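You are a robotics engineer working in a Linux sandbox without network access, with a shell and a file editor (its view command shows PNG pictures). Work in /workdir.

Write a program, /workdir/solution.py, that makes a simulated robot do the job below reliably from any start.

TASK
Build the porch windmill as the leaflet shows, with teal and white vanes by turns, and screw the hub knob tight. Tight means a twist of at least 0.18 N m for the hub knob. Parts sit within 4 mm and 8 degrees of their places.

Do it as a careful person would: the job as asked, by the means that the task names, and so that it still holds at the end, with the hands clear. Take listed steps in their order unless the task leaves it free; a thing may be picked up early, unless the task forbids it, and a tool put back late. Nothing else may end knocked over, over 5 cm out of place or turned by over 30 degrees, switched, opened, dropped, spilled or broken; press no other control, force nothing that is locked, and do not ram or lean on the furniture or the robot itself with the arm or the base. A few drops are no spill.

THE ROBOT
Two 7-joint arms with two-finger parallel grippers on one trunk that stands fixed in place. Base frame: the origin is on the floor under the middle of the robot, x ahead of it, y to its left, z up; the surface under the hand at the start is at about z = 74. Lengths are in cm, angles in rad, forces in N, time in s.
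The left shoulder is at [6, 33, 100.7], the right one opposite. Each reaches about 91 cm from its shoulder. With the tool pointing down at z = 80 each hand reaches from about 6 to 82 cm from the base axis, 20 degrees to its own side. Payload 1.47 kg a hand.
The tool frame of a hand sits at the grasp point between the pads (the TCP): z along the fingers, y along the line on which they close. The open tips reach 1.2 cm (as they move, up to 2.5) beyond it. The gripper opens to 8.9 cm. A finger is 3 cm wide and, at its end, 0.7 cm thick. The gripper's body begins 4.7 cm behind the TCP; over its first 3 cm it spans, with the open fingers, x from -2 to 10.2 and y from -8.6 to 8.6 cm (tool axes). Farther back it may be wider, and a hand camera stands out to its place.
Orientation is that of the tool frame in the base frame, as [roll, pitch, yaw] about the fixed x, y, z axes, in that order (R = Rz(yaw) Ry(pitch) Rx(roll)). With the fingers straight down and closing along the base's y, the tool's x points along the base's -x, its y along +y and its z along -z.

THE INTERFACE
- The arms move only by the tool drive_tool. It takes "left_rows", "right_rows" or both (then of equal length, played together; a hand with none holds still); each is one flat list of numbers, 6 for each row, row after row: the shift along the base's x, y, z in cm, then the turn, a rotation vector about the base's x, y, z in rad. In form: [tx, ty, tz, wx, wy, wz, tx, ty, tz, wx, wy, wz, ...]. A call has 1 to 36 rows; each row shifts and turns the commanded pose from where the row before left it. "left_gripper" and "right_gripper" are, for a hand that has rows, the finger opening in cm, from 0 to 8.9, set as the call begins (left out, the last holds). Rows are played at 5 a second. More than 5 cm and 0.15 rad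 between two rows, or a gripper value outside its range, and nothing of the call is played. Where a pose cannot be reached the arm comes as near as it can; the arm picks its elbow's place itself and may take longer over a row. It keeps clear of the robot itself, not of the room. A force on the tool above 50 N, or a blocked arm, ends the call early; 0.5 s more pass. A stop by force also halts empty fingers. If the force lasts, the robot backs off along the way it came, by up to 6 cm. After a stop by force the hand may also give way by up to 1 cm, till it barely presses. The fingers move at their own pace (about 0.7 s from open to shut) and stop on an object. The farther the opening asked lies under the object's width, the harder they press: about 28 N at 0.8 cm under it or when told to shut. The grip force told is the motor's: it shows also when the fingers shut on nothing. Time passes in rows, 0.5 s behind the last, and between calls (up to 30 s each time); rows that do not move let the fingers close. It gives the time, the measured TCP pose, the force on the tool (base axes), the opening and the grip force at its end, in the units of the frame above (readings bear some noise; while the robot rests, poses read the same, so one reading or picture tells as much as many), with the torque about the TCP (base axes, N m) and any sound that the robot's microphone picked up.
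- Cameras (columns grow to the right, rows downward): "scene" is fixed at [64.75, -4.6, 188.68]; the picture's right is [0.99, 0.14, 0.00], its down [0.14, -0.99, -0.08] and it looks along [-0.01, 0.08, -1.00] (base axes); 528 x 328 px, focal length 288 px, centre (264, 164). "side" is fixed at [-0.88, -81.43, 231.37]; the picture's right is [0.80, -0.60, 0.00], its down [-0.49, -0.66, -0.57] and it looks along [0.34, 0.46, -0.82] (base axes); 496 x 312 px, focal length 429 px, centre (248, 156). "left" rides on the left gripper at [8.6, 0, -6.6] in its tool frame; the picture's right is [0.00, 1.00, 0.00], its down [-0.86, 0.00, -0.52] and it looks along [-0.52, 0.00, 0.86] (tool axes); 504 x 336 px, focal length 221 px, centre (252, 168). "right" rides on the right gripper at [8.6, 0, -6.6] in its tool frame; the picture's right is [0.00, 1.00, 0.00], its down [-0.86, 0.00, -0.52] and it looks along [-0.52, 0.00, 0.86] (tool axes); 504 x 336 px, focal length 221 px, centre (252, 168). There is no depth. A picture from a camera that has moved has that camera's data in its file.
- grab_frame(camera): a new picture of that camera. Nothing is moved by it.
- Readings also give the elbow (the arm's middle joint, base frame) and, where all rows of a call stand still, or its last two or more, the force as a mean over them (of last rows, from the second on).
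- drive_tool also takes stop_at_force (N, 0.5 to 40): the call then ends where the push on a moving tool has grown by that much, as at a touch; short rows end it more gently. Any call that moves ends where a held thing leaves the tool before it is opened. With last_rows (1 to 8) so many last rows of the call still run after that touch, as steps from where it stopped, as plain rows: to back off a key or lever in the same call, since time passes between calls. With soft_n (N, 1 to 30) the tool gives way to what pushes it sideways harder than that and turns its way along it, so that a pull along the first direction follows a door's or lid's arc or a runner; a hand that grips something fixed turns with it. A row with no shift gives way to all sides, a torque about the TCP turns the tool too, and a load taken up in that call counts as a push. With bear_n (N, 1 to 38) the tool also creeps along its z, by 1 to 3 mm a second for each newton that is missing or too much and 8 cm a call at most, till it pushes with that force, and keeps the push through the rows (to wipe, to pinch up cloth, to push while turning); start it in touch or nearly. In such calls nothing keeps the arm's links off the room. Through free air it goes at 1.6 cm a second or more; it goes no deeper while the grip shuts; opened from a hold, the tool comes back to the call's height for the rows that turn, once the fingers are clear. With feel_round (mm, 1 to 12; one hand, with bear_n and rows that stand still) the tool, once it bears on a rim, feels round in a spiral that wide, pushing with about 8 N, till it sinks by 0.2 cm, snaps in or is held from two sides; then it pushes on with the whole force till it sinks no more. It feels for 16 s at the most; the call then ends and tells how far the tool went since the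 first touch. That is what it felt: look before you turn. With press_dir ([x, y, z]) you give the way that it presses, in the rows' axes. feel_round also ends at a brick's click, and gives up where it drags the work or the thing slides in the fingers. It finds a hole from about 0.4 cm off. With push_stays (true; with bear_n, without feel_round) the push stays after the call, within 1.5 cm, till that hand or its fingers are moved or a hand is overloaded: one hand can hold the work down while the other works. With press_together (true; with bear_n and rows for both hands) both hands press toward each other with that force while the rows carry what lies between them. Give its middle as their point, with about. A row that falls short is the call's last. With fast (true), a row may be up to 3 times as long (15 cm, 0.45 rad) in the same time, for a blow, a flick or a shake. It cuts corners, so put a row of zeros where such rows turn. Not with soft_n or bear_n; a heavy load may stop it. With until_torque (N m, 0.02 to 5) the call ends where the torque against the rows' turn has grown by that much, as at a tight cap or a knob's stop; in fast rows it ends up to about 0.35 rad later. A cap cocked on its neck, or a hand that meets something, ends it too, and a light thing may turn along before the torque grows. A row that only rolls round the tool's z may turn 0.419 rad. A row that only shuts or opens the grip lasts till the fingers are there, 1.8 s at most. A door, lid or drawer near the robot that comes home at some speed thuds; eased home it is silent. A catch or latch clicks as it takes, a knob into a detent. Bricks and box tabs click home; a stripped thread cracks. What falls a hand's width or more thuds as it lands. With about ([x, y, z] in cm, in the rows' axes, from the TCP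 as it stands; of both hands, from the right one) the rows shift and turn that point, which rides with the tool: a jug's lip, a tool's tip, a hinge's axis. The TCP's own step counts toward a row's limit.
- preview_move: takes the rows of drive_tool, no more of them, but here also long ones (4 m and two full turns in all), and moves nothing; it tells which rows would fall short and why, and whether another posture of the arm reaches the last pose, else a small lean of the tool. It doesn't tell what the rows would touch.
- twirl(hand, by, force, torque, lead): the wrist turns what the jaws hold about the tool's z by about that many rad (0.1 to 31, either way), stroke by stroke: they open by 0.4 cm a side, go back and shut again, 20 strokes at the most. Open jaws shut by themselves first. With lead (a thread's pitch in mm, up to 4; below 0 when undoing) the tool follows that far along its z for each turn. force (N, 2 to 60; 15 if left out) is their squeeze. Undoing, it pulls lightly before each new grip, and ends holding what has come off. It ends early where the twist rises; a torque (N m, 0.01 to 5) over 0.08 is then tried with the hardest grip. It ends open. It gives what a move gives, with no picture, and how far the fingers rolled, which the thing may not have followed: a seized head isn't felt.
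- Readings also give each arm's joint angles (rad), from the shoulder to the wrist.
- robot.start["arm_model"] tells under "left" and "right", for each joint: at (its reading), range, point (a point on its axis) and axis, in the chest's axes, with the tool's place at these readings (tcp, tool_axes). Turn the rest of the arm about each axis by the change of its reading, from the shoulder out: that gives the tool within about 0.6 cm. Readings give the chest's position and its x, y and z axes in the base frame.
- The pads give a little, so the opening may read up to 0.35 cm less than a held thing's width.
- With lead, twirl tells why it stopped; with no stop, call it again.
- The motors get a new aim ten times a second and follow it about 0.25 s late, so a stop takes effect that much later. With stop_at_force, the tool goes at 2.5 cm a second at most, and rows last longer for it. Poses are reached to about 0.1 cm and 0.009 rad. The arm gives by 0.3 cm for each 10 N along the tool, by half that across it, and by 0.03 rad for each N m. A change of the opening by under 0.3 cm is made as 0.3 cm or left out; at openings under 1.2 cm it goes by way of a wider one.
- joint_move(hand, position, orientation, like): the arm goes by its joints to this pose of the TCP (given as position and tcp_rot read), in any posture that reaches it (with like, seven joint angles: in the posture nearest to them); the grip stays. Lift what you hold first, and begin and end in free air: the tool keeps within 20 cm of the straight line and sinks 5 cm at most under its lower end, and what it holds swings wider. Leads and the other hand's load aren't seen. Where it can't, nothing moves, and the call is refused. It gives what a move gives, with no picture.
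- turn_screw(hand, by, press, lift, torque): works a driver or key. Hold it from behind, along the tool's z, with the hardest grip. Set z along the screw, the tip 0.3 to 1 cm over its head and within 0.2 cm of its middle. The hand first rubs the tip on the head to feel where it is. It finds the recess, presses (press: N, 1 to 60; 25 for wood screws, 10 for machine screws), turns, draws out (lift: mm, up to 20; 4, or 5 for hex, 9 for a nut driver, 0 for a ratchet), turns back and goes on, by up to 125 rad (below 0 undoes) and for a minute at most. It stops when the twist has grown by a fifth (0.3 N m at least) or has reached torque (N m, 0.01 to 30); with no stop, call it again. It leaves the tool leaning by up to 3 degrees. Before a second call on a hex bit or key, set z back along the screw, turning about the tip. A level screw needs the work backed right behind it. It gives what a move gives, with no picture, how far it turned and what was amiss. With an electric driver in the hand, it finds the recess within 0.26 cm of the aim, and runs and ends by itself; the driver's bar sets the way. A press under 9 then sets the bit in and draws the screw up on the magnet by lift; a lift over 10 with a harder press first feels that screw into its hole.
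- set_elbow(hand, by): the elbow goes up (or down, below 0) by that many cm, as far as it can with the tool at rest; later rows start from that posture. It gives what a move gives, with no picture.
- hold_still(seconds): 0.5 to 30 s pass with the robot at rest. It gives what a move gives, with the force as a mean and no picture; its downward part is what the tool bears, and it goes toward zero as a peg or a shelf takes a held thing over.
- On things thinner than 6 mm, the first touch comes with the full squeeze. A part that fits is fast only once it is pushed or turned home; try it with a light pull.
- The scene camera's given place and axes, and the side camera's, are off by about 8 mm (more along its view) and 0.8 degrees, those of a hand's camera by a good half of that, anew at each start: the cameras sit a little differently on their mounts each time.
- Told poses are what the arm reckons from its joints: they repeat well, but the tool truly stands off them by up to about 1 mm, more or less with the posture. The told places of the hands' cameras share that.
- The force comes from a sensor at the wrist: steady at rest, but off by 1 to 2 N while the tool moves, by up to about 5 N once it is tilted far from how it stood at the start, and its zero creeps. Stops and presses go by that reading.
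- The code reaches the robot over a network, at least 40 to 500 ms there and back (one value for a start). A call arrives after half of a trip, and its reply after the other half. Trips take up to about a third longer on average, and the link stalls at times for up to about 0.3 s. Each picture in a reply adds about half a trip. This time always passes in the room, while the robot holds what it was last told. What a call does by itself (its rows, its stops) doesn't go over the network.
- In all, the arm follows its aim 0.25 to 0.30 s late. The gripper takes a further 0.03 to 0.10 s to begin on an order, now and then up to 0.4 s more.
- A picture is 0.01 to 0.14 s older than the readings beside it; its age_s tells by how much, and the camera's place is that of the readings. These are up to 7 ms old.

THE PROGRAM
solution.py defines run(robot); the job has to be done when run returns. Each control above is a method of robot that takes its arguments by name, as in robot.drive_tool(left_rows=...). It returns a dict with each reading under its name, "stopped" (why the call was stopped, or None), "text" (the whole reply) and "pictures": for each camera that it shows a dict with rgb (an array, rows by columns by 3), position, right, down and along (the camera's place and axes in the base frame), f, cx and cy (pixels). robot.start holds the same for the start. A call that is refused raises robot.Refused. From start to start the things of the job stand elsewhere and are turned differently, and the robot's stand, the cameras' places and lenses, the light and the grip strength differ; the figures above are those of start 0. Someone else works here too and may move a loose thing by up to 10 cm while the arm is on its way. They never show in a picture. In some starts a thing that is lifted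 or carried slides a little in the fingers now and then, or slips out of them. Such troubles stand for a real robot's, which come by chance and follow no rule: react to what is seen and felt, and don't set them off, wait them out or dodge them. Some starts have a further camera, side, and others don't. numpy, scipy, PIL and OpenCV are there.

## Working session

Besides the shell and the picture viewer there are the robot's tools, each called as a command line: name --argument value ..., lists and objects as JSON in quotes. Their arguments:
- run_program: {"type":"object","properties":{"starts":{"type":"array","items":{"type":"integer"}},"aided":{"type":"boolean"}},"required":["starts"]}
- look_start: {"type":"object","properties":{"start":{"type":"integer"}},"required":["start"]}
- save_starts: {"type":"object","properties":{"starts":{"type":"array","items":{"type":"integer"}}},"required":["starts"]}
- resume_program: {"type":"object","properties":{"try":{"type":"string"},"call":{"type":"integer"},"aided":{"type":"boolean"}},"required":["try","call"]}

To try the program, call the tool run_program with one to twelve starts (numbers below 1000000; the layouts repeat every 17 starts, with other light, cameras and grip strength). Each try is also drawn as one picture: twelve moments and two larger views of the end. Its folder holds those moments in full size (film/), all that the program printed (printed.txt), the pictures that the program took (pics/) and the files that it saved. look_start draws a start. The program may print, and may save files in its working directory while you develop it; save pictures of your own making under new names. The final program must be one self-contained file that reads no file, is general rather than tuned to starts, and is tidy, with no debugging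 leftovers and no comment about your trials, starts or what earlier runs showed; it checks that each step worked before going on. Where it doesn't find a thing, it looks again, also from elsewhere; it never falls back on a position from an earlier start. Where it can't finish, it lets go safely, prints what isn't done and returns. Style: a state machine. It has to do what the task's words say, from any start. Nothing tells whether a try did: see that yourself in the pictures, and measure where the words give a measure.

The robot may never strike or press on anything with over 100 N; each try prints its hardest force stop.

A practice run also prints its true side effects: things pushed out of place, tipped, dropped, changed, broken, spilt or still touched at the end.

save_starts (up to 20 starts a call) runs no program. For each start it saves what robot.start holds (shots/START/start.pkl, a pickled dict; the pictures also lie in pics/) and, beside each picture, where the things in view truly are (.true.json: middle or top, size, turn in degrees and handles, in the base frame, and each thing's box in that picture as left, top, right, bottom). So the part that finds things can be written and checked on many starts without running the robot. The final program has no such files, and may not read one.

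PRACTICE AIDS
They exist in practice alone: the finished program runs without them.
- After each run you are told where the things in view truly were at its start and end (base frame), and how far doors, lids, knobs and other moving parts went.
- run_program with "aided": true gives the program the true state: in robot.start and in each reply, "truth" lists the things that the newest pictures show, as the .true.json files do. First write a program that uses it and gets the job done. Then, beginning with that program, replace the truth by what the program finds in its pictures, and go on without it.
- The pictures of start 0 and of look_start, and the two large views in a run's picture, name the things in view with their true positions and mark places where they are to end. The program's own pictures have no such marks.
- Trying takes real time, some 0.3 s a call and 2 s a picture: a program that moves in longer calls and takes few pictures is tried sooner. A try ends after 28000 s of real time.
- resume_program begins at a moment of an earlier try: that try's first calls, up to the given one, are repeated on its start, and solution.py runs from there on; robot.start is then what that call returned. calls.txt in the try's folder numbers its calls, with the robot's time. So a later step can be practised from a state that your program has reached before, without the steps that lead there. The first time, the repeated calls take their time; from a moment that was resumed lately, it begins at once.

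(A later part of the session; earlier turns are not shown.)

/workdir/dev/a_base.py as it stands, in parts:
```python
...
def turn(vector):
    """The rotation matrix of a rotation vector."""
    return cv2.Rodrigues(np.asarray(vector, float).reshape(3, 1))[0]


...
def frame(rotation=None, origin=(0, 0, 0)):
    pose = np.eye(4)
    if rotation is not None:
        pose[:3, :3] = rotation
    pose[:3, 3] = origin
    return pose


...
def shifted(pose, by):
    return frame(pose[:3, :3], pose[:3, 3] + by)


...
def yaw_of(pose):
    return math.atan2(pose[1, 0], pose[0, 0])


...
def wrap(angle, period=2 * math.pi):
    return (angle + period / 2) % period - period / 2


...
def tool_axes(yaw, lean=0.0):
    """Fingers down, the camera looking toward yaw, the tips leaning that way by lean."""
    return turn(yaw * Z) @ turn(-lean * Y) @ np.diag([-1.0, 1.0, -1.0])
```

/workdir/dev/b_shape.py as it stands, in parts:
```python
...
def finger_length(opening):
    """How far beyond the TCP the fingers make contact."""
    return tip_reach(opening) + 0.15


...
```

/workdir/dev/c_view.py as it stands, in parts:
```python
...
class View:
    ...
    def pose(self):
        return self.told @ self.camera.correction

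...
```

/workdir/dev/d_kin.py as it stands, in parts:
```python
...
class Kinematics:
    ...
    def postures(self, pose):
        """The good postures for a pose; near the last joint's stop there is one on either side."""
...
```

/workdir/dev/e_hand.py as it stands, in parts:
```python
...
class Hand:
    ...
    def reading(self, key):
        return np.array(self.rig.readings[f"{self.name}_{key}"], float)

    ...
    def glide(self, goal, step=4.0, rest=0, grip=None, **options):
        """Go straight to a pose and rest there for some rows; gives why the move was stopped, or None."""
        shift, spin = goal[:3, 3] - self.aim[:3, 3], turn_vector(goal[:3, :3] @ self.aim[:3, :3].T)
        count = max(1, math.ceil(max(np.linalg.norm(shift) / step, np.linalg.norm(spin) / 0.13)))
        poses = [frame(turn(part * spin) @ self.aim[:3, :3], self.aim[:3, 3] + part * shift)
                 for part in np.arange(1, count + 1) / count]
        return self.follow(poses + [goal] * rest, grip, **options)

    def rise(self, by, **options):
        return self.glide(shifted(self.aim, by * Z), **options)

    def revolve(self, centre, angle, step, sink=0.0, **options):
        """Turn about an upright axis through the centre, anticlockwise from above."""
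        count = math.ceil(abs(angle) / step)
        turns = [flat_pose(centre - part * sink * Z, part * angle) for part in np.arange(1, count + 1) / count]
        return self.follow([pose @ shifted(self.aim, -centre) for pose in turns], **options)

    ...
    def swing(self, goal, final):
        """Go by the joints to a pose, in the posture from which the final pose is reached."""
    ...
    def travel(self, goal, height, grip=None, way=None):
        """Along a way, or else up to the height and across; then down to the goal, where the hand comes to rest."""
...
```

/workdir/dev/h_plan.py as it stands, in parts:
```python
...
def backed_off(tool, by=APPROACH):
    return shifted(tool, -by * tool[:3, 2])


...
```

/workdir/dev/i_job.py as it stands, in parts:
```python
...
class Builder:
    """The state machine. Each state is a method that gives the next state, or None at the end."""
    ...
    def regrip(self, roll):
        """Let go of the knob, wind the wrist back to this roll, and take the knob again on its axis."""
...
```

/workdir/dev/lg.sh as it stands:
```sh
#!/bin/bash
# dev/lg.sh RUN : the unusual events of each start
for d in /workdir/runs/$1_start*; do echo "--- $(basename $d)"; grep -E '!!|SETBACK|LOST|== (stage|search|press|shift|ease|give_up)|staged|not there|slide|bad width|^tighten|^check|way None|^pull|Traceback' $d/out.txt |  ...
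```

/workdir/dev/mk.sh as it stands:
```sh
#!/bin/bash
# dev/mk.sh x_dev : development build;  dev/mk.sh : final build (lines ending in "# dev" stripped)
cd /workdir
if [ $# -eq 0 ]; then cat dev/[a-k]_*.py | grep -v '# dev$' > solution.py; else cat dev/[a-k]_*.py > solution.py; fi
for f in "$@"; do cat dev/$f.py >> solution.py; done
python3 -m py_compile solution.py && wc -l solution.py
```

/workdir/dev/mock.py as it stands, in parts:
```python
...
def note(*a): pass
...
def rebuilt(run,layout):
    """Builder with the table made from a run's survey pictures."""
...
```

```bash
cd /workdir && cut -c1-420 runs/020_start50/out.txt
```

```text
{'windmill back': ([62.7, 2.8, 78.7], -91.0), 'windmill vane': ([56.9, 8.6, 77.1], 135.0), 'spoked hoop': ([62.7, 2.8, 78.7], -136.0), 'hub disc': ([62.7, 2.8, 80.4], 177.0), 'barn star': ([62.5, 3.0, 81.3], 52.0), 'hub knob': ([62.7, 2.8, 82.9], -135.0), 'project board': ([62.7, 2.7, 74.4], -90.0), 'porch windmill leaflet': ([92.5, 0.8, 87.3], -89.0)} [62.73  2.75 84.96] 0.41
drift [0. 0. 0.] [ 0.3 -0.2 -0.3]
no press zero -0.03 push 0.1 [-135.0, -91.0, 52.0] 2.68
   0 tw 0.060 [ 0.  -0.3  0. ] open 2.68 z 85.03 [-136.0, -93.0, 51.0]
   1 tw 0.180 [ 0.2 -0.3  0.1] open 2.68 z 85.03 [-138.0, -94.0, 49.0]
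   2 tw 0.160 [0.2 0.6 0.1] open 2.68 z 85.02 [-139.0, -95.0, 48.0]
   3 tw 0.090 [ 0.2 -0.6 -0.1] open 2.68 z 85.00 [-140.0, -96.0, 47.0]
   4 tw 0.070 [ 0.5 -0.5  0.1] open 2.68 z 85.00 [-141.0, -97.0, 46.0]
   5 tw 0.150 [0.4 0.2 0. ] open 2.68 z 85.00 [-141.0, -97.0, 46.0]
   6 tw 0.010 [ 0.3 -0.7  0.1] open 2.68 z 85.00 [-141.0, -97.0, 46.0]
   7 tw 0.100 [0.2 0.3 0.1] open 2.64 z 85.00 [-141.0, -97.0, 46.0]
   8 tw 0.100 [-0.2 -0.6  0.9] open 2.60 z 85.00 [-141.0, -97.0, 46.0]
   9 tw 0.030 [ 0.5 -0.3  0.2] open 2.60 z 84.99 [-143.0, -99.0, 44.0]
   10 tw 0.010 [ 0.5 -0.1  0. ] open 2.60 z 84.99 [-146.0, -101.0, 41.0]
   11 tw 0.030 [-0.6 -0.7  0.1] open 2.60 z 84.99 [-149.0, -104.0, 39.0]
   12 tw 0.050 [0.2 0.  0.2] open 2.60 z 84.99 [-152.0, -107.0, 36.0]
   13 tw 0.050 [-0.2 -0.5  0.1] open 2.60 z 84.99 [-155.0, -110.0, 33.0]
   14 tw 0.020 [ 0.4 -0.1  0.3] open 2.60 z 85.01 [-157.0, -112.0, 30.0]
   15 tw 0.050 [0.4 0.  0.2] open 2.60 z 85.01 [-160.0, -116.0, 27.0]
drift [-0.03  0.   -0.07] [ 0.1 -0.1  0.3]
press .45 zero 0.01 push 6.7 [-160.0, -116.0, 27.0] 2.68
   0 tw 0.100 [-3.2 -2.1  6.9] open 2.68 z 85.00 [-161.0, -116.0, 27.0]
   1 tw 0.060 [ 0.1 -0.7  5.5] open 2.68 z 84.97 [-161.0, -116.0, 27.0]
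   2 tw 0.090 [-0.8 -1.3  5.3] open 2.68 z 84.95 [-161.0, -116.0, 27.0]
   3 tw 0.030 [-0.7 -0.8  5. ] open 2.64 z 84.92 [-161.0, -116.0, 27.0]
   4 tw 0.050 [-0.3 -0.9  5. ] open 2.64 z 84.89 [-161.0, -116.0, 27.0]
   5 tw 0.150 [2.4 0.1 3.5] open 2.60 z 84.88 [-161.0, -116.0, 27.0]
   6 tw 0.160 [1.7 0.  4. ] open 2.60 z 84.87 [-163.0, -116.0, 27.0]
   7 tw 0.060 [ 1.2 -0.3  4.2] open 2.60 z 84.86 [-165.0, -116.0, 26.0]
   8 tw 0.150 [ 0.2 -0.4  5. ] open 2.64 z 84.85 [-167.0, -116.0, 26.0]
   9 tw 0.220 [ 1.  -0.2  2.6] open 2.64 z 84.84 [-169.0, -116.0, 26.0]
   10 tw 0.130 [ 1.1 -0.1  4.2] open 2.64 z 84.81 [-170.0, -116.0, 25.0]
   11 tw 0.130 [ 1.  -0.5  3.9] open 2.68 z 84.78 [-170.0, -116.0, 25.0]
   12 tw 0.130 [ 1.  -0.4  4.1] open 2.68 z 84.77 [-170.0, -116.0, 25.0]
   13 tw 0.120 [-0.1 -1.2  4.2] open 2.68 z 84.75 [-170.0, -116.0, 25.0]
drift [-0.02 -0.02  0.07] [0.5 0.2 0.3]
press 1.0 zero 0.14 push 13.2 [-170.0, -117.0, 25.0] 2.64
   0 tw -0.020 [-3.9 -2.7 11.9] open 2.68 z 84.91 [-171.0, -117.0, 25.0]
   1 tw -0.050 [-2.4 -1.9  9. ] open 2.68 z 84.79 [-171.0, -117.0, 25.0]
   2 tw 0.020 [ 0.1 -0.6  7.6] open 2.68 z 84.76 [-171.0, -117.0, 25.0]
   3 tw 0.000 [ 0.5 -0.7  7.2] open 2.68 z 84.72 [-171.0, -117.0, 25.0]
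   4 tw 0.010 [ 0.9 -0.2  6.6] open 2.68 z 84.69 [-171.0, -117.0, 25.0]
   5 tw 0.000 [ 0.4 -0.4  6.7] open 2.68 z 84.66 [-171.0, -117.0, 25.0]
   6 tw -0.010 [ 0.4 -0.4  6.7] open 2.64 z 84.60 [-171.0, -117.0, 25.0]
   7 tw -0.070 [ 0.1 -0.3  6.6] open 2.64 z 84.56 [-171.0, -117.0, 25.0]
drift [0.03 0.02 0.05] [ 0.4 -0.2  0.2]
['time_s: 1019.5', 'right_position: [62.72, 2.78, 85.06]', 'right_tcp_rot: [-3.14, 0.009, 0.099]', 'right_ft_force: [0.3, -0.4, 0.2]', 'right_mean force: [0.37, -0.27, -0.11]', 'right_wrist_torque: [0.08, 0.04, 0.02]', 'right_opening: 4.0', 'right_gripper_force: 0.0', 'right_joint angles: [0.721, 0.846, -0.264, 1.154, 0.218, 1.175, 0.358]', 'right_elbow: [25.9, -17.3, 116.3]', 'fingers rolled: 0.803', 'strokes: 1'] [
drift [ 0.    0.01 -0.01] [ 0.3 -0.3  0.2]
undo zero 0.06 push 4.8 [149.0, -157.0, -16.0] 2.68
   0 tw -0.090 [-2.7  0.7  4. ] open 2.68 z 84.97 [149.0, -157.0, -15.0]
   1 tw -0.120 [-1.9  1.   3.5] open 2.68 z 84.95 [149.0, -157.0, -15.0]
   2 tw -0.130 [0.9 2.8 1.9] open 2.68 z 84.93 [149.0, -157.0, -15.0]
   3 tw -0.060 [0.2 2.4 2.8] open 2.68 z 84.92 [149.0, -157.0, -15.0]
   4 tw -0.030 [-1.9  1.5  3.6] open 2.64 z 84.91 [150.0, -157.0, -15.0]
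   5 tw -0.080 [-2.2  1.3  3.6] open 2.64 z 84.90 [150.0, -157.0, -15.0]
   6 tw -0.140 [-2.1  1.8  2.9] open 2.60 z 84.92 [150.0, -157.0, -15.0]
   7 tw -0.150 [-1.4  0.7  4. ] open 2.60 z 84.91 [151.0, -156.0, -14.0]
   8 tw -0.120 [-0.4  0.8  3.6] open 2.64 z 84.90 [154.0, -156.0, -14.0]
   9 tw -0.110 [-2.6  0.   4.9] open 2.64 z 84.89 [157.0, -156.0, -14.0]
   10 tw -0.160 [-0.7  1.1  3.1] open 2.64 z 84.89 [159.0, -156.0, -13.0]
   11 tw -0.090 [0.  1.3 3. ] open 2.64 z 84.88 [162.0, -156.0, -13.0]
cpu 1.1
```

```bash
cd /workdir
cat > dev/x8.py <<'E'


def _run(robot):
    import types
    B = Builder(robot); left, hand = B.hands; B.hand = hand; centre = np.array([62.67, 2.75, 74.92])
    centre[:2] = hand.pose[:2, 3]
    B.table = types.SimpleNamespace(back=frame(None, centre)); B.pick = types.SimpleNamespace(width=2.64); B.turned = 40; B.hold = np.eye(4)
    def yaws():
        T = {t['name']: t for t in robot.r.grab_frame(camera='right')['truth']}
        k, b, s = [T[n]['yaw'] for n in ('hub knob', 'windmill back', 'barn star')]
        return 'knob %.0f star %.0f back %.0f' % (wrap(k - b, 360), wrap(s - b, 72), b)
    def noise(name):
        note(name, np.array([hand.rise(0.0) or hand.twist for _ in range(10)]))
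    def release():
        hand.glide(shifted(hand.aim, (hand.pose[2, 3] - hand.aim[2, 3]) * Z), 0.3, grip=4.0)
    def stroke(name, press, angle, step, sink, **k):
        B.regrip(0.3); hand.rise(-press, step=0.3); p = hand.push; r = hand.roll
        s = hand.revolve(centre, -angle, step, sink, **k)
        note(name, 'push %.1f -> %.1f' % (p, hand.push), 'tw', hand.twist, 'z', hand.pose[2, 3], 'rolled %.2f' % (hand.roll - r), (s or '')[:20], yaws()); release()
    release(); noise('open'); B.regrip(0.3); noise('shut'); hand.rise(-0.35); noise('pressed'); release(); note(yaws())
    stroke('slow', 0.35, 1.1, 0.03, 0.25)
    stroke('slow', 0.35, 1.1, 0.03, 0.25)
    stroke('mid', 0.35, 1.6, 0.13, 0.25)
    stroke('mid', 0.35, 1.6, 0.13, 0.25)
    stroke('quick', 0.35, 1.6, 0.4, 0.1)
    stroke('quick', 0.35, 1.6, 0.4, 0.1)
    stroke('until .2', 0.35, 1.1, 0.05, 0.25, until_torque=0.2)
    axes = turn(-0.7 * X) @ tool_axes(math.pi)
    tool = frame(axes, centre + [0, 9.0, 3.8] - finger_length(0.0) * axes[:, 2])
    left.travel(backed_off(tool, 5), 95, 0.0); note(left.glide(backed_off(tool, -0.8), 0.3, stop_at_force=4), left.reading('ft_force'))
    left.rise(-0.4, step=0.2); note('held', left.reading('ft_force'), yaws())
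    stroke('held slow', 0.0, 1.1, 0.03, 0.0)
    stroke('held mid', 0.0, 1.6, 0.13, 0.0)
    stroke('held quick', 0.0, 1.6, 0.4, 0.0)
    for torque in (0.2, 0.3):
        B.regrip(0.8)
        r = robot.r.twirl(hand='right', by=1.0, force=60, torque=torque); B.rig.readings = r; hand.aim = hand.pose
        note([l for l in r['text'].split('\n') if 'left' not in l and 'chest' not in l and 'right_' not in l], yaws())
E
dev/mk.sh x_dev x8
```

```text
1954 solution.py
```

resume_program --try "019_start50" --call 555 --aided true

```text
start 50: the program ran to its end; ended at 1061 s after 137 calls; force stops 0; side effects: windmill hoop is still touched; picture: runs/021_start50/film.png
truly, at the start (base frame, cm): windmill back middle [62.7, 2.7, 78.7], turned -90.0 degrees; windmill vane middle [54.6, 22.7, 76.3], turned 0.0 degrees; windmill vane middle [70.6, 22.8, 76.3], turned 0.0 degrees; windmill vane middle [54.5, 32.4, 76.3], turned 0.0 degrees; windmill vane middle [70.5, 32.5, 76.3], turned 0.0 degrees; windmill vane middle [54.5, 42.1, 76.3], turned 0.0 degrees; windmill vane middle [70.5, 42.2, 76.3], turned 0.0 degrees; windmill vane middle [49.3, -22.2, 76.3], turned 2.0 degrees; windmill vane middle [42.9, -34.5, 75.7], turned 121.0 degrees; spoked hoop middle [69.0, -22.2, 76.1], turned -90.0 degrees; hub disc middle [75.4, -41.1, 75.4], turned 42.0 degrees; barn star middle [65.6, -41.4, 75.3], turned -25.0 degrees; hub knob middle [58.8, -35.8, 76.0], turned -90.0 degrees; project board middle [62.7, 2.7, 74.4], turned -90.0 degrees
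truly, at the end (base frame, cm): windmill back middle [62.6, 2.8, 78.7], turned -100.0 degrees; windmill vane middle [63.9, 10.9, 77.1], turned 81.0 degrees; windmill vane middle [56.0, -2.1, 77.1], turned -143.0 degrees; windmill vane middle [69.2, 7.6, 77.1], turned 37.0 degrees; windmill vane middle [54.5, 4.0, 77.1], turned 172.0 degrees; windmill vane middle [70.7, 1.5, 77.1], turned -9.0 degrees; windmill vane middle [61.3, -5.3, 77.1], turned -99.0 degrees; windmill vane middle [67.3, -3.9, 77.1], turned -54.0 degrees; windmill vane middle [57.7, 9.4, 77.1], turned 127.0 degrees; spoked hoop middle [62.6, 2.8, 78.7], turned -146.0 degrees; hub disc middle [62.7, 2.8, 80.4], turned 166.0 degrees; barn star middle [62.4, 3.0, 81.3], turned 41.0 degrees; hub knob middle [62.6, 2.8, 82.9], turned -157.0 degrees; project board middle [62.7, 2.7, 74.4], turned -90.0 degrees; porch windmill leaflet middle [92.5, 0.8, 87.3], turned -89.0 degrees
```

```bash
cd /workdir && grep -v drift runs/021_start50/out.txt | cut -c1-420
```

```text
open [0.   0.01 0.01 0.01 0.   0.01 0.01 0.   0.01 0.01]
shut [-0.05 -0.07 -0.09 -0.09 -0.06 -0.02  0.01  0.03  0.05  0.04]
pressed [ 0.   -0.03 -0.05  0.02 -0.05  0.   -0.05 -0.02 -0.05 -0.01]
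knob -43 star -1 back -91
slow push 5.8 -> 4.2 tw 0.15 z 84.67 rolled 1.02  knob -53 star -1 back -91
slow push 4.1 -> 4.2 tw 0.15 z 84.6 rolled 1.04  knob -54 star -2 back -91
mid push 6.2 -> 3.3 tw 0.16 z 84.59 rolled 1.51  knob -54 star -1 back -93
mid push 5.0 -> 3.6 tw 0.17 z 84.58 rolled 1.50  knob -54 star -2 back -95
quick push 4.7 -> 3.1 tw 0.12 z 84.64 rolled 1.50  knob -54 star -2 back -97
quick push 4.0 -> 1.9 tw 0.22 z 84.66 rolled 1.50  knob -55 star -2 back -99
until .2 push 4.0 -> 1.0 tw -0.15 z 85.02 rolled 0.04 stopped in row 3 (ri knob -55 star -2 back -99
stopped in row 19 (left hand): the force on the tool changed by as much as was asked; the commanded pose now lies on the row's line, as far along as the tool got [1.  0.3 0.9]
held [-1.4  0.7  6.1] knob -55 star -2 back -99
held slow push 0.6 -> 0.1 tw 0.25 z 85.02 rolled 1.03  knob -56 star -3 back -99
held mid push 0.5 -> 0.4 tw 0.27 z 84.97 rolled 1.50  knob -56 star -2 back -100
held quick push 0.8 -> 0.2 tw 0.24 z 85.03 rolled 1.50  knob -56 star -3 back -100
['time_s: 1040.1', 'fingers rolled: 0.384', 'strokes: 2', 'stopped: the twist at the wrist rose to the torque asked for'] knob -56 star -3 back -100
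['time_s: 1060.7', 'fingers rolled: 0.995', 'strokes: 2'] knob -57 star -3 back -100
cpu 0.78
```

```bash
cd /workdir && python3 - <<'E'
s=open('dev/x8.py').read()
i=s.index("    release(); noise('open')"); j=s.index("    axes = turn(-0.7")
k=s.index("    stroke('held slow'")
s=s[:i]+"    release(); B.regrip(0.3); release()\n"+s[j:k]+'''    B.regrip(1.2); hand.revolve(centre, 1.2, 0.1); release(); note(yaws())
    for press in (0.0, 0.4):
        B.regrip(0.3); hand.rise(-press)
        note('fwd', press, np.array([hand.revolve(centre, -0.04, 0.05) or hand.twist for _ in range(12)]), hand.push, yaws())
        note('back', press, np.array([hand.revolve(centre, 0.04, 0.05) or hand.twist for _ in range(12)]), hand.push, yaws())
        release(); note('open', hand.twist)
    B.regrip(0.3)
    for k in range(26):
        note(k, np.array([hand.revolve(centre, -0.03, 0.05) or hand.twist for _ in range(2)]), 'open %.2f' % hand.opening, yaws())
    release()
    for torque in (0.22, 0.24, 0.26, 0.28):
        B.regrip(0.8)
        r = robot.r.twirl(hand='right', by=1.0, force=60, torque=torque); B.rig.readings = r; hand.aim = hand.pose
        note(torque, [l for l in r['text'].split('\\n') if 'left' not in l and 'chest' not in l and 'right_' not in l], yaws())
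'''
open('dev/x8.py','w').write(s)
E
dev/mk.sh x_dev x8
```

```text
1954 solution.py
```

resume_program --try "019_start50" --call 555 --aided true

```text
start 50: the program ran to its end; ended at 1074 s after 187 calls; force stops 0; side effects: windmill hoop is still touched; picture: runs/022_start50/film.png
truly, at the start (base frame, cm): windmill back middle [62.7, 2.7, 78.7], turned -90.0 degrees; windmill vane middle [54.6, 22.7, 76.3], turned 0.0 degrees; windmill vane middle [70.6, 22.8, 76.3], turned 0.0 degrees; windmill vane middle [54.5, 32.4, 76.3], turned 0.0 degrees; windmill vane middle [70.5, 32.5, 76.3], turned 0.0 degrees; windmill vane middle [54.5, 42.1, 76.3], turned 0.0 degrees; windmill vane middle [70.5, 42.2, 76.3], turned 0.0 degrees; windmill vane middle [49.3, -22.2, 76.3], turned 2.0 degrees; windmill vane middle [42.9, -34.5, 75.7], turned 121.0 degrees; spoked hoop middle [69.0, -22.2, 76.1], turned -90.0 degrees; hub disc middle [75.4, -41.1, 75.4], turned 42.0 degrees; barn star middle [65.6, -41.4, 75.3], turned -25.0 degrees; hub knob middle [58.8, -35.8, 76.0], turned -90.0 degrees; project board middle [62.7, 2.7, 74.4], turned -90.0 degrees
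truly, at the end (base frame, cm): windmill back middle [62.6, 2.7, 78.7], turned -92.0 degrees; windmill vane middle [62.8, 10.9, 77.1], turned 89.0 degrees; windmill vane middle [56.7, -2.8, 77.1], turned -137.0 degrees; windmill vane middle [68.5, 8.4, 77.1], turned 44.0 degrees; windmill vane middle [54.5, 2.9, 77.1], turned 179.0 degrees; windmill vane middle [70.8, 2.5, 77.1], turned -1.0 degrees; windmill vane middle [62.3, -5.4, 77.1], turned -92.0 degrees; windmill vane middle [68.1, -3.2, 77.1], turned -47.0 degrees; windmill vane middle [56.9, 8.6, 77.1], turned 135.0 degrees; spoked hoop middle [62.6, 2.7, 78.7], turned -138.0 degrees; hub disc middle [62.6, 2.7, 80.4], turned 174.0 degrees; barn star middle [62.3, 2.9, 81.3], turned 48.0 degrees; hub knob middle [62.6, 2.7, 82.9], turned -135.0 degrees; project board middle [62.7, 2.7, 74.4], turned -90.0 degrees; porch windmill leaflet middle [92.5, 0.8, 87.3], turned -89.0 degrees
```

```bash
cd /workdir && grep -v drift runs/022_start50/out.txt | cut -c1-220
```

```text
stopped in row 19 (left hand): the force on the tool changed by as much as was asked; the commanded pose now lies on the row's line, as far along as the tool got [0.7 0.5 0.8]
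held [-1.5  1.1  5.7] knob -44 star -1 back -91
knob 25 star -1 back -91
fwd 0.0 [0.06 0.04 0.05 0.05 0.04 0.05 0.05 0.05 0.05 0.04 0.03 0.04] 0.1 knob -2 star -2 back -91
back 0.0 [ 0.    0.   -0.01 -0.02 -0.02  0.   -0.02  0.   -0.01  0.   -0.01  0.01] 0.3 knob 25 star -1 back -91
open 0.02
fwd 0.4 [0.04 0.04 0.05 0.04 0.05 0.05 0.04 0.04 0.05 0.05 0.05 0.04] 5.5 knob -2 star -2 back -91
back 0.4 [-0.02 -0.03 -0.02 -0.02 -0.01 -0.01 -0.01 -0.02 -0.03 -0.03 -0.02 -0.01] 5.2 knob 25 star -1 back -91
open 0.0
0 [0.04 0.02] open 2.64 knob 21 star -1 back -91
1 [0.03 0.04] open 2.64 knob 18 star -1 back -91
2 [0.04 0.03] open 2.64 knob 14 star -2 back -91
3 [0.05 0.04] open 2.64 knob 11 star -2 back -91
4 [0.05 0.03] open 2.64 knob 7 star -2 back -91
5 [0.06 0.04] open 2.64 knob 4 star -2 back -91
6 [0.05 0.02] open 2.64 knob 1 star -2 back -91
7 [0.04 0.04] open 2.64 knob -3 star -2 back -91
8 [0.04 0.06] open 2.64 knob -6 star -2 back -91
9 [0.06 0.06] open 2.64 knob -10 star -2 back -91
10 [0.05 0.04] open 2.64 knob -13 star -2 back -91
11 [0.04 0.06] open 2.64 knob -17 star -2 back -91
12 [0.05 0.04] open 2.64 knob -20 star -2 back -91
13 [0.06 0.07] open 2.64 knob -23 star -2 back -91
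14 [0.1  0.11] open 2.64 knob -27 star -2 back -91
15 [0.14 0.15] open 2.64 knob -30 star -2 back -91
16 [0.19 0.2 ] open 2.64 knob -34 star -3 back -91
17 [0.21 0.25] open 2.64 knob -37 star -3 back -91
18 [0.35 0.37] open 2.64 knob -40 star -3 back -91
19 [0.31 0.3 ] open 2.64 knob -41 star -4 back -91
20 [0.25 0.23] open 2.68 knob -42 star -4 back -91
21 [0.19 0.2 ] open 2.68 knob -42 star -4 back -91
22 [0.19 0.18] open 2.68 knob -43 star -4 back -91
23 [0.18 0.17] open 2.68 knob -43 star -5 back -91
24 [0.17 0.18] open 2.68 knob -43 star -5 back -91
25 [0.15 0.13] open 2.68 knob -43 star -5 back -91
0.22 ['time_s: 1022.5', 'fingers rolled: 0.017', 'strokes: 2', 'stopped: the twist at the wrist rose to the torque asked for'] knob -43 star -5 back -91
0.24 ['time_s: 1039.7', 'fingers rolled: 0.035', 'strokes: 2', 'stopped: the twist at the wrist rose to the torque asked for'] knob -43 star -4 back -92
0.26 ['time_s: 1056.6', 'fingers rolled: 0.017', 'strokes: 2', 'stopped: the twist at the wrist rose to the torque asked for'] knob -43 star -4 back -92
0.28 ['time_s: 1073.4', 'fingers rolled: 0.017', 'strokes: 2', 'stopped: the twist at the wrist rose to the torque asked for'] knob -43 star -4 back -92
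cpu 1.19
```

```bash
cd /workdir
cat > dev/x8.py <<'E'


def _run(robot):
    B = Builder(robot); hand = B.hands[0]
    note(hand.pose[:3, 3], hand.reading('joint angles'), B.hands[1].pose[:3, 3], B.hands[1].reading('elbow'))
    def P(x, y, z, r, p, w): return frame(Rotation.from_euler('xyz', np.radians([r, p, w])).as_matrix(), [x, y, z])
    home = hand.pose
    for g in [P(43.9, -15.3, 90.4, 180, 30, -120), P(43.9, -15.3, 90.4, 180, 30, -60), P(40, -15.3, 90.4, 180, 30, 180), P(43, 20, 90.4, 180, 30, -120), P(43, 20, 90.4, 180, 30, 0), P(43, 20, 90.4, 180, 30, 60), P(43, 20, 90.4, 180, 30, 120), P(43, 0, 90.4, 180, 30, 90), P(43, -15, 90.4, 180, 30, 120)]:
        try:
            s = hand.swing(g, g); note('ok', s, g[:3, 3], hand.reading('joint angles'), hand.kinematics.postures(g))
            hand.swing(home, home)
        except Setback as e:
            note(e, g[:3, 3], yaw_of(g), hand.kinematics.postures(g))
            try:
                via = P(52, 25, 93, 180, 0, 0); hand.swing(via, via); hand.swing(g, g); note('  via ok'); hand.swing(via, via); hand.swing(home, home)
            except Setback as e:
                note('  via', e); hand.swing(home, home)
E
dev/mk.sh x_dev x8
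```

```text
1933 solution.py
```

resume_program --try "019_start38" --call 162

```text
start 38: the program ran to its end; ended at 368 s after 20 calls; force stops 0; side effects: none; picture: runs/023_start38/film.png
truly, at the start (base frame, cm): windmill back middle [68.0, -8.0, 78.7], turned -90.0 degrees; windmill vane middle [60.0, 12.0, 76.3], turned 0.0 degrees; windmill vane middle [76.0, 12.0, 76.3], turned 0.0 degrees; windmill vane middle [60.0, 21.7, 76.3], turned 0.0 degrees; windmill vane middle [82.6, 21.8, 76.3], turned -164.0 degrees; windmill vane middle [60.0, 31.4, 76.3], turned 0.0 degrees; windmill vane middle [76.0, 31.4, 76.3], turned 0.0 degrees; windmill vane middle [56.0, -29.5, 76.3], turned -90.0 degrees; windmill vane middle [56.0, -44.5, 76.3], turned -90.0 degrees; spoked hoop middle [74.2, -33.0, 76.1], turned -90.0 degrees; hub disc middle [81.2, -50.5, 75.4], turned 56.0 degrees; barn star middle [71.1, -52.3, 75.3], turned -89.0 degrees; hub knob middle [64.0, -51.6, 76.0], turned -64.0 degrees; project board middle [68.0, -8.0, 74.4], turned -90.0 degrees
truly, at the end (base frame, cm): windmill back middle [68.0, -8.0, 78.7], turned -90.0 degrees; windmill vane middle [59.9, -8.0, 77.1], turned -180.0 degrees; windmill vane middle [76.0, 12.0, 76.3], turned 0.0 degrees; windmill vane middle [60.0, 21.7, 76.3], turned 0.0 degrees; windmill vane middle [84.2, 20.9, 76.3], turned -175.0 degrees; windmill vane middle [67.9, 0.1, 77.1], turned 91.0 degrees; windmill vane middle [43.6, 14.8, 75.4], turned -150.0 degrees; windmill vane middle [56.0, -29.5, 76.3], turned -90.0 degrees; windmill vane middle [56.0, -44.5, 76.3], turned -90.0 degrees; spoked hoop middle [74.2, -33.0, 76.1], turned -90.0 degrees; hub disc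 middle [81.2, -50.5, 75.4], turned 56.0 degrees; barn star middle [71.1, -52.3, 75.3], turned -88.0 degrees; hub knob middle [64.0, -51.6, 76.0], turned -64.0 degrees; porch windmill leaflet middle [97.5, -7.6, 87.3], turned -90.0 degrees; yellow t-shirt middle [61.7, -67.9, 77.4], its own corners (two of the hem, then the upper outer ends) [[71.4, -64.7, 74.3], [62.2, -64.4, 74.1], [54.8, -60.7, 74.4], [65.1, -77.4, 74.1]], the middle of its top edge [52.2, -72.0, 75.1], 23% lying open; project board middle [68.0, -8.0, 74.4], turned -90.0 degrees
```

```bash
cd /workdir && cut -c1-260 runs/023_start38/out.txt
```

```text
[84.77 22.44 90.24] [ 0.21  0.94 -0.05  1.   -0.25  0.74 -2.53] [ 37.99 -51.96  98.31] [  1.9  -30.61 130.1 ]
ok None [ 43.9 -15.3  90.4] [ 1.15  0.8  -0.12  1.09 -0.36  1.53 -0.98] [array([ 1.15,  0.81, -0.12,  1.09, -0.36,  1.53, -0.98])]
joint_move was refused: it found no way there; nothing moved [ 43.9 -15.3  90.4] -1.05 []
  via joint_move was refused: it found no way there; nothing moved
ok None [ 40.  -15.3  90.4] [ 1.16  0.33 -0.09  1.92 -0.65  0.75 -1.61] [array([ 1.21,  0.33, -0.14,  1.92, -0.63,  0.75, -1.62])]
ok None [43.  20.  90.4] [ 0.53 -0.14  0.06  2.44 -0.64  0.99 -1.11] [array([ 0.55, -0.14,  0.04,  2.44, -0.64,  0.98, -1.11])]
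   !! 311.1 joint_move ['heard: thud', 'stopped (left hand): the held thing left the tool; the commanded pose is now the measured one']
ok None [43.  20.  90.4] [ 0.27  0.22 -0.02  1.94  0.13  1.49  0.21] [array([0.24, 0.22, 0.02, 1.94, 0.13, 1.49, 0.22])]
ok None [43.  20.  90.4] [ 0.15 -0.01 -0.07  2.28  0.52  1.17  0.86] [array([ 0.08, -0.01,  0.  ,  2.28,  0.51,  1.17,  0.86])]
ok None [43.  20.  90.4] [ 0.37 -0.36 -0.15  2.72  0.71  0.51  1.74] [array([ 0.41, -0.36, -0.19,  2.72,  0.68,  0.51,  1.76])]
ok None [43.   0.  90.4] [0.61 0.02 0.   2.32 0.77 0.63 1.59] [array([0.59, 0.02, 0.02, 2.32, 0.77, 0.63, 1.59])]
ok None [ 43.  -15.   90.4] [0.86 0.26 0.06 2.12 0.21 0.24 2.81] [array([0.83, 0.26, 0.09, 2.12, 0.19, 0.25, 2.83]), array([ 0.06,  0.4 ,  0.85,  2.09, -0.59,  0.3 , -2.88])]
cpu 0.19
```

```bash
cd /workdir && ls dev && wc -l dev/[a-i]_*.py && cat dev/mk.sh
```

```text
a_base.py
b_shape.py
c_view.py
col.py
d_kin.py
e_hand.py
ed.py
env.py
f_find.py
g_table.py
h_plan.py
i_job.py
kin0.py
lg.sh
m1.py
m2.py
m3.py
meas.py
mk.sh
mock.py
old_shape.py
p1.py
p2.py
p3.py
p4.py
probe_lib.py
s1.py
t1.py
t2.py
t3.py
t4.py
t5.py
t6.py
t_c4.py
t_cal.py
t_cal2.py
t_fin.py
t_find.py
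t_find2.py
t_kin.py
t_lay.py
t_plan.py
t_see.py
t_sink.py
vw.py
x1.py
x2.py
x3.py
x4.py
x5.py
x6.py
x7.py
x8.py
x_dev.py
x_lib.py
   73 dev/a_base.py
  187 dev/b_shape.py
  257 dev/c_view.py
   87 dev/d_kin.py
  136 dev/e_hand.py
  208 dev/f_find.py
  164 dev/g_table.py
  230 dev/h_plan.py
  525 dev/i_job.py
 1867 total
#!/bin/bash
# dev/mk.sh x_dev : development build;  dev/mk.sh : final build (lines ending in "# dev" stripped)
cd /workdir
if [ $# -eq 0 ]; then cat dev/[a-k]_*.py | grep -v '# dev$' > solution.py; else cat dev/[a-k]_*.py > solution.py; fi
for f in "$@"; do cat dev/$f.py >> solution.py; done
python3 -m py_compile solution.py && wc -l solution.py
```

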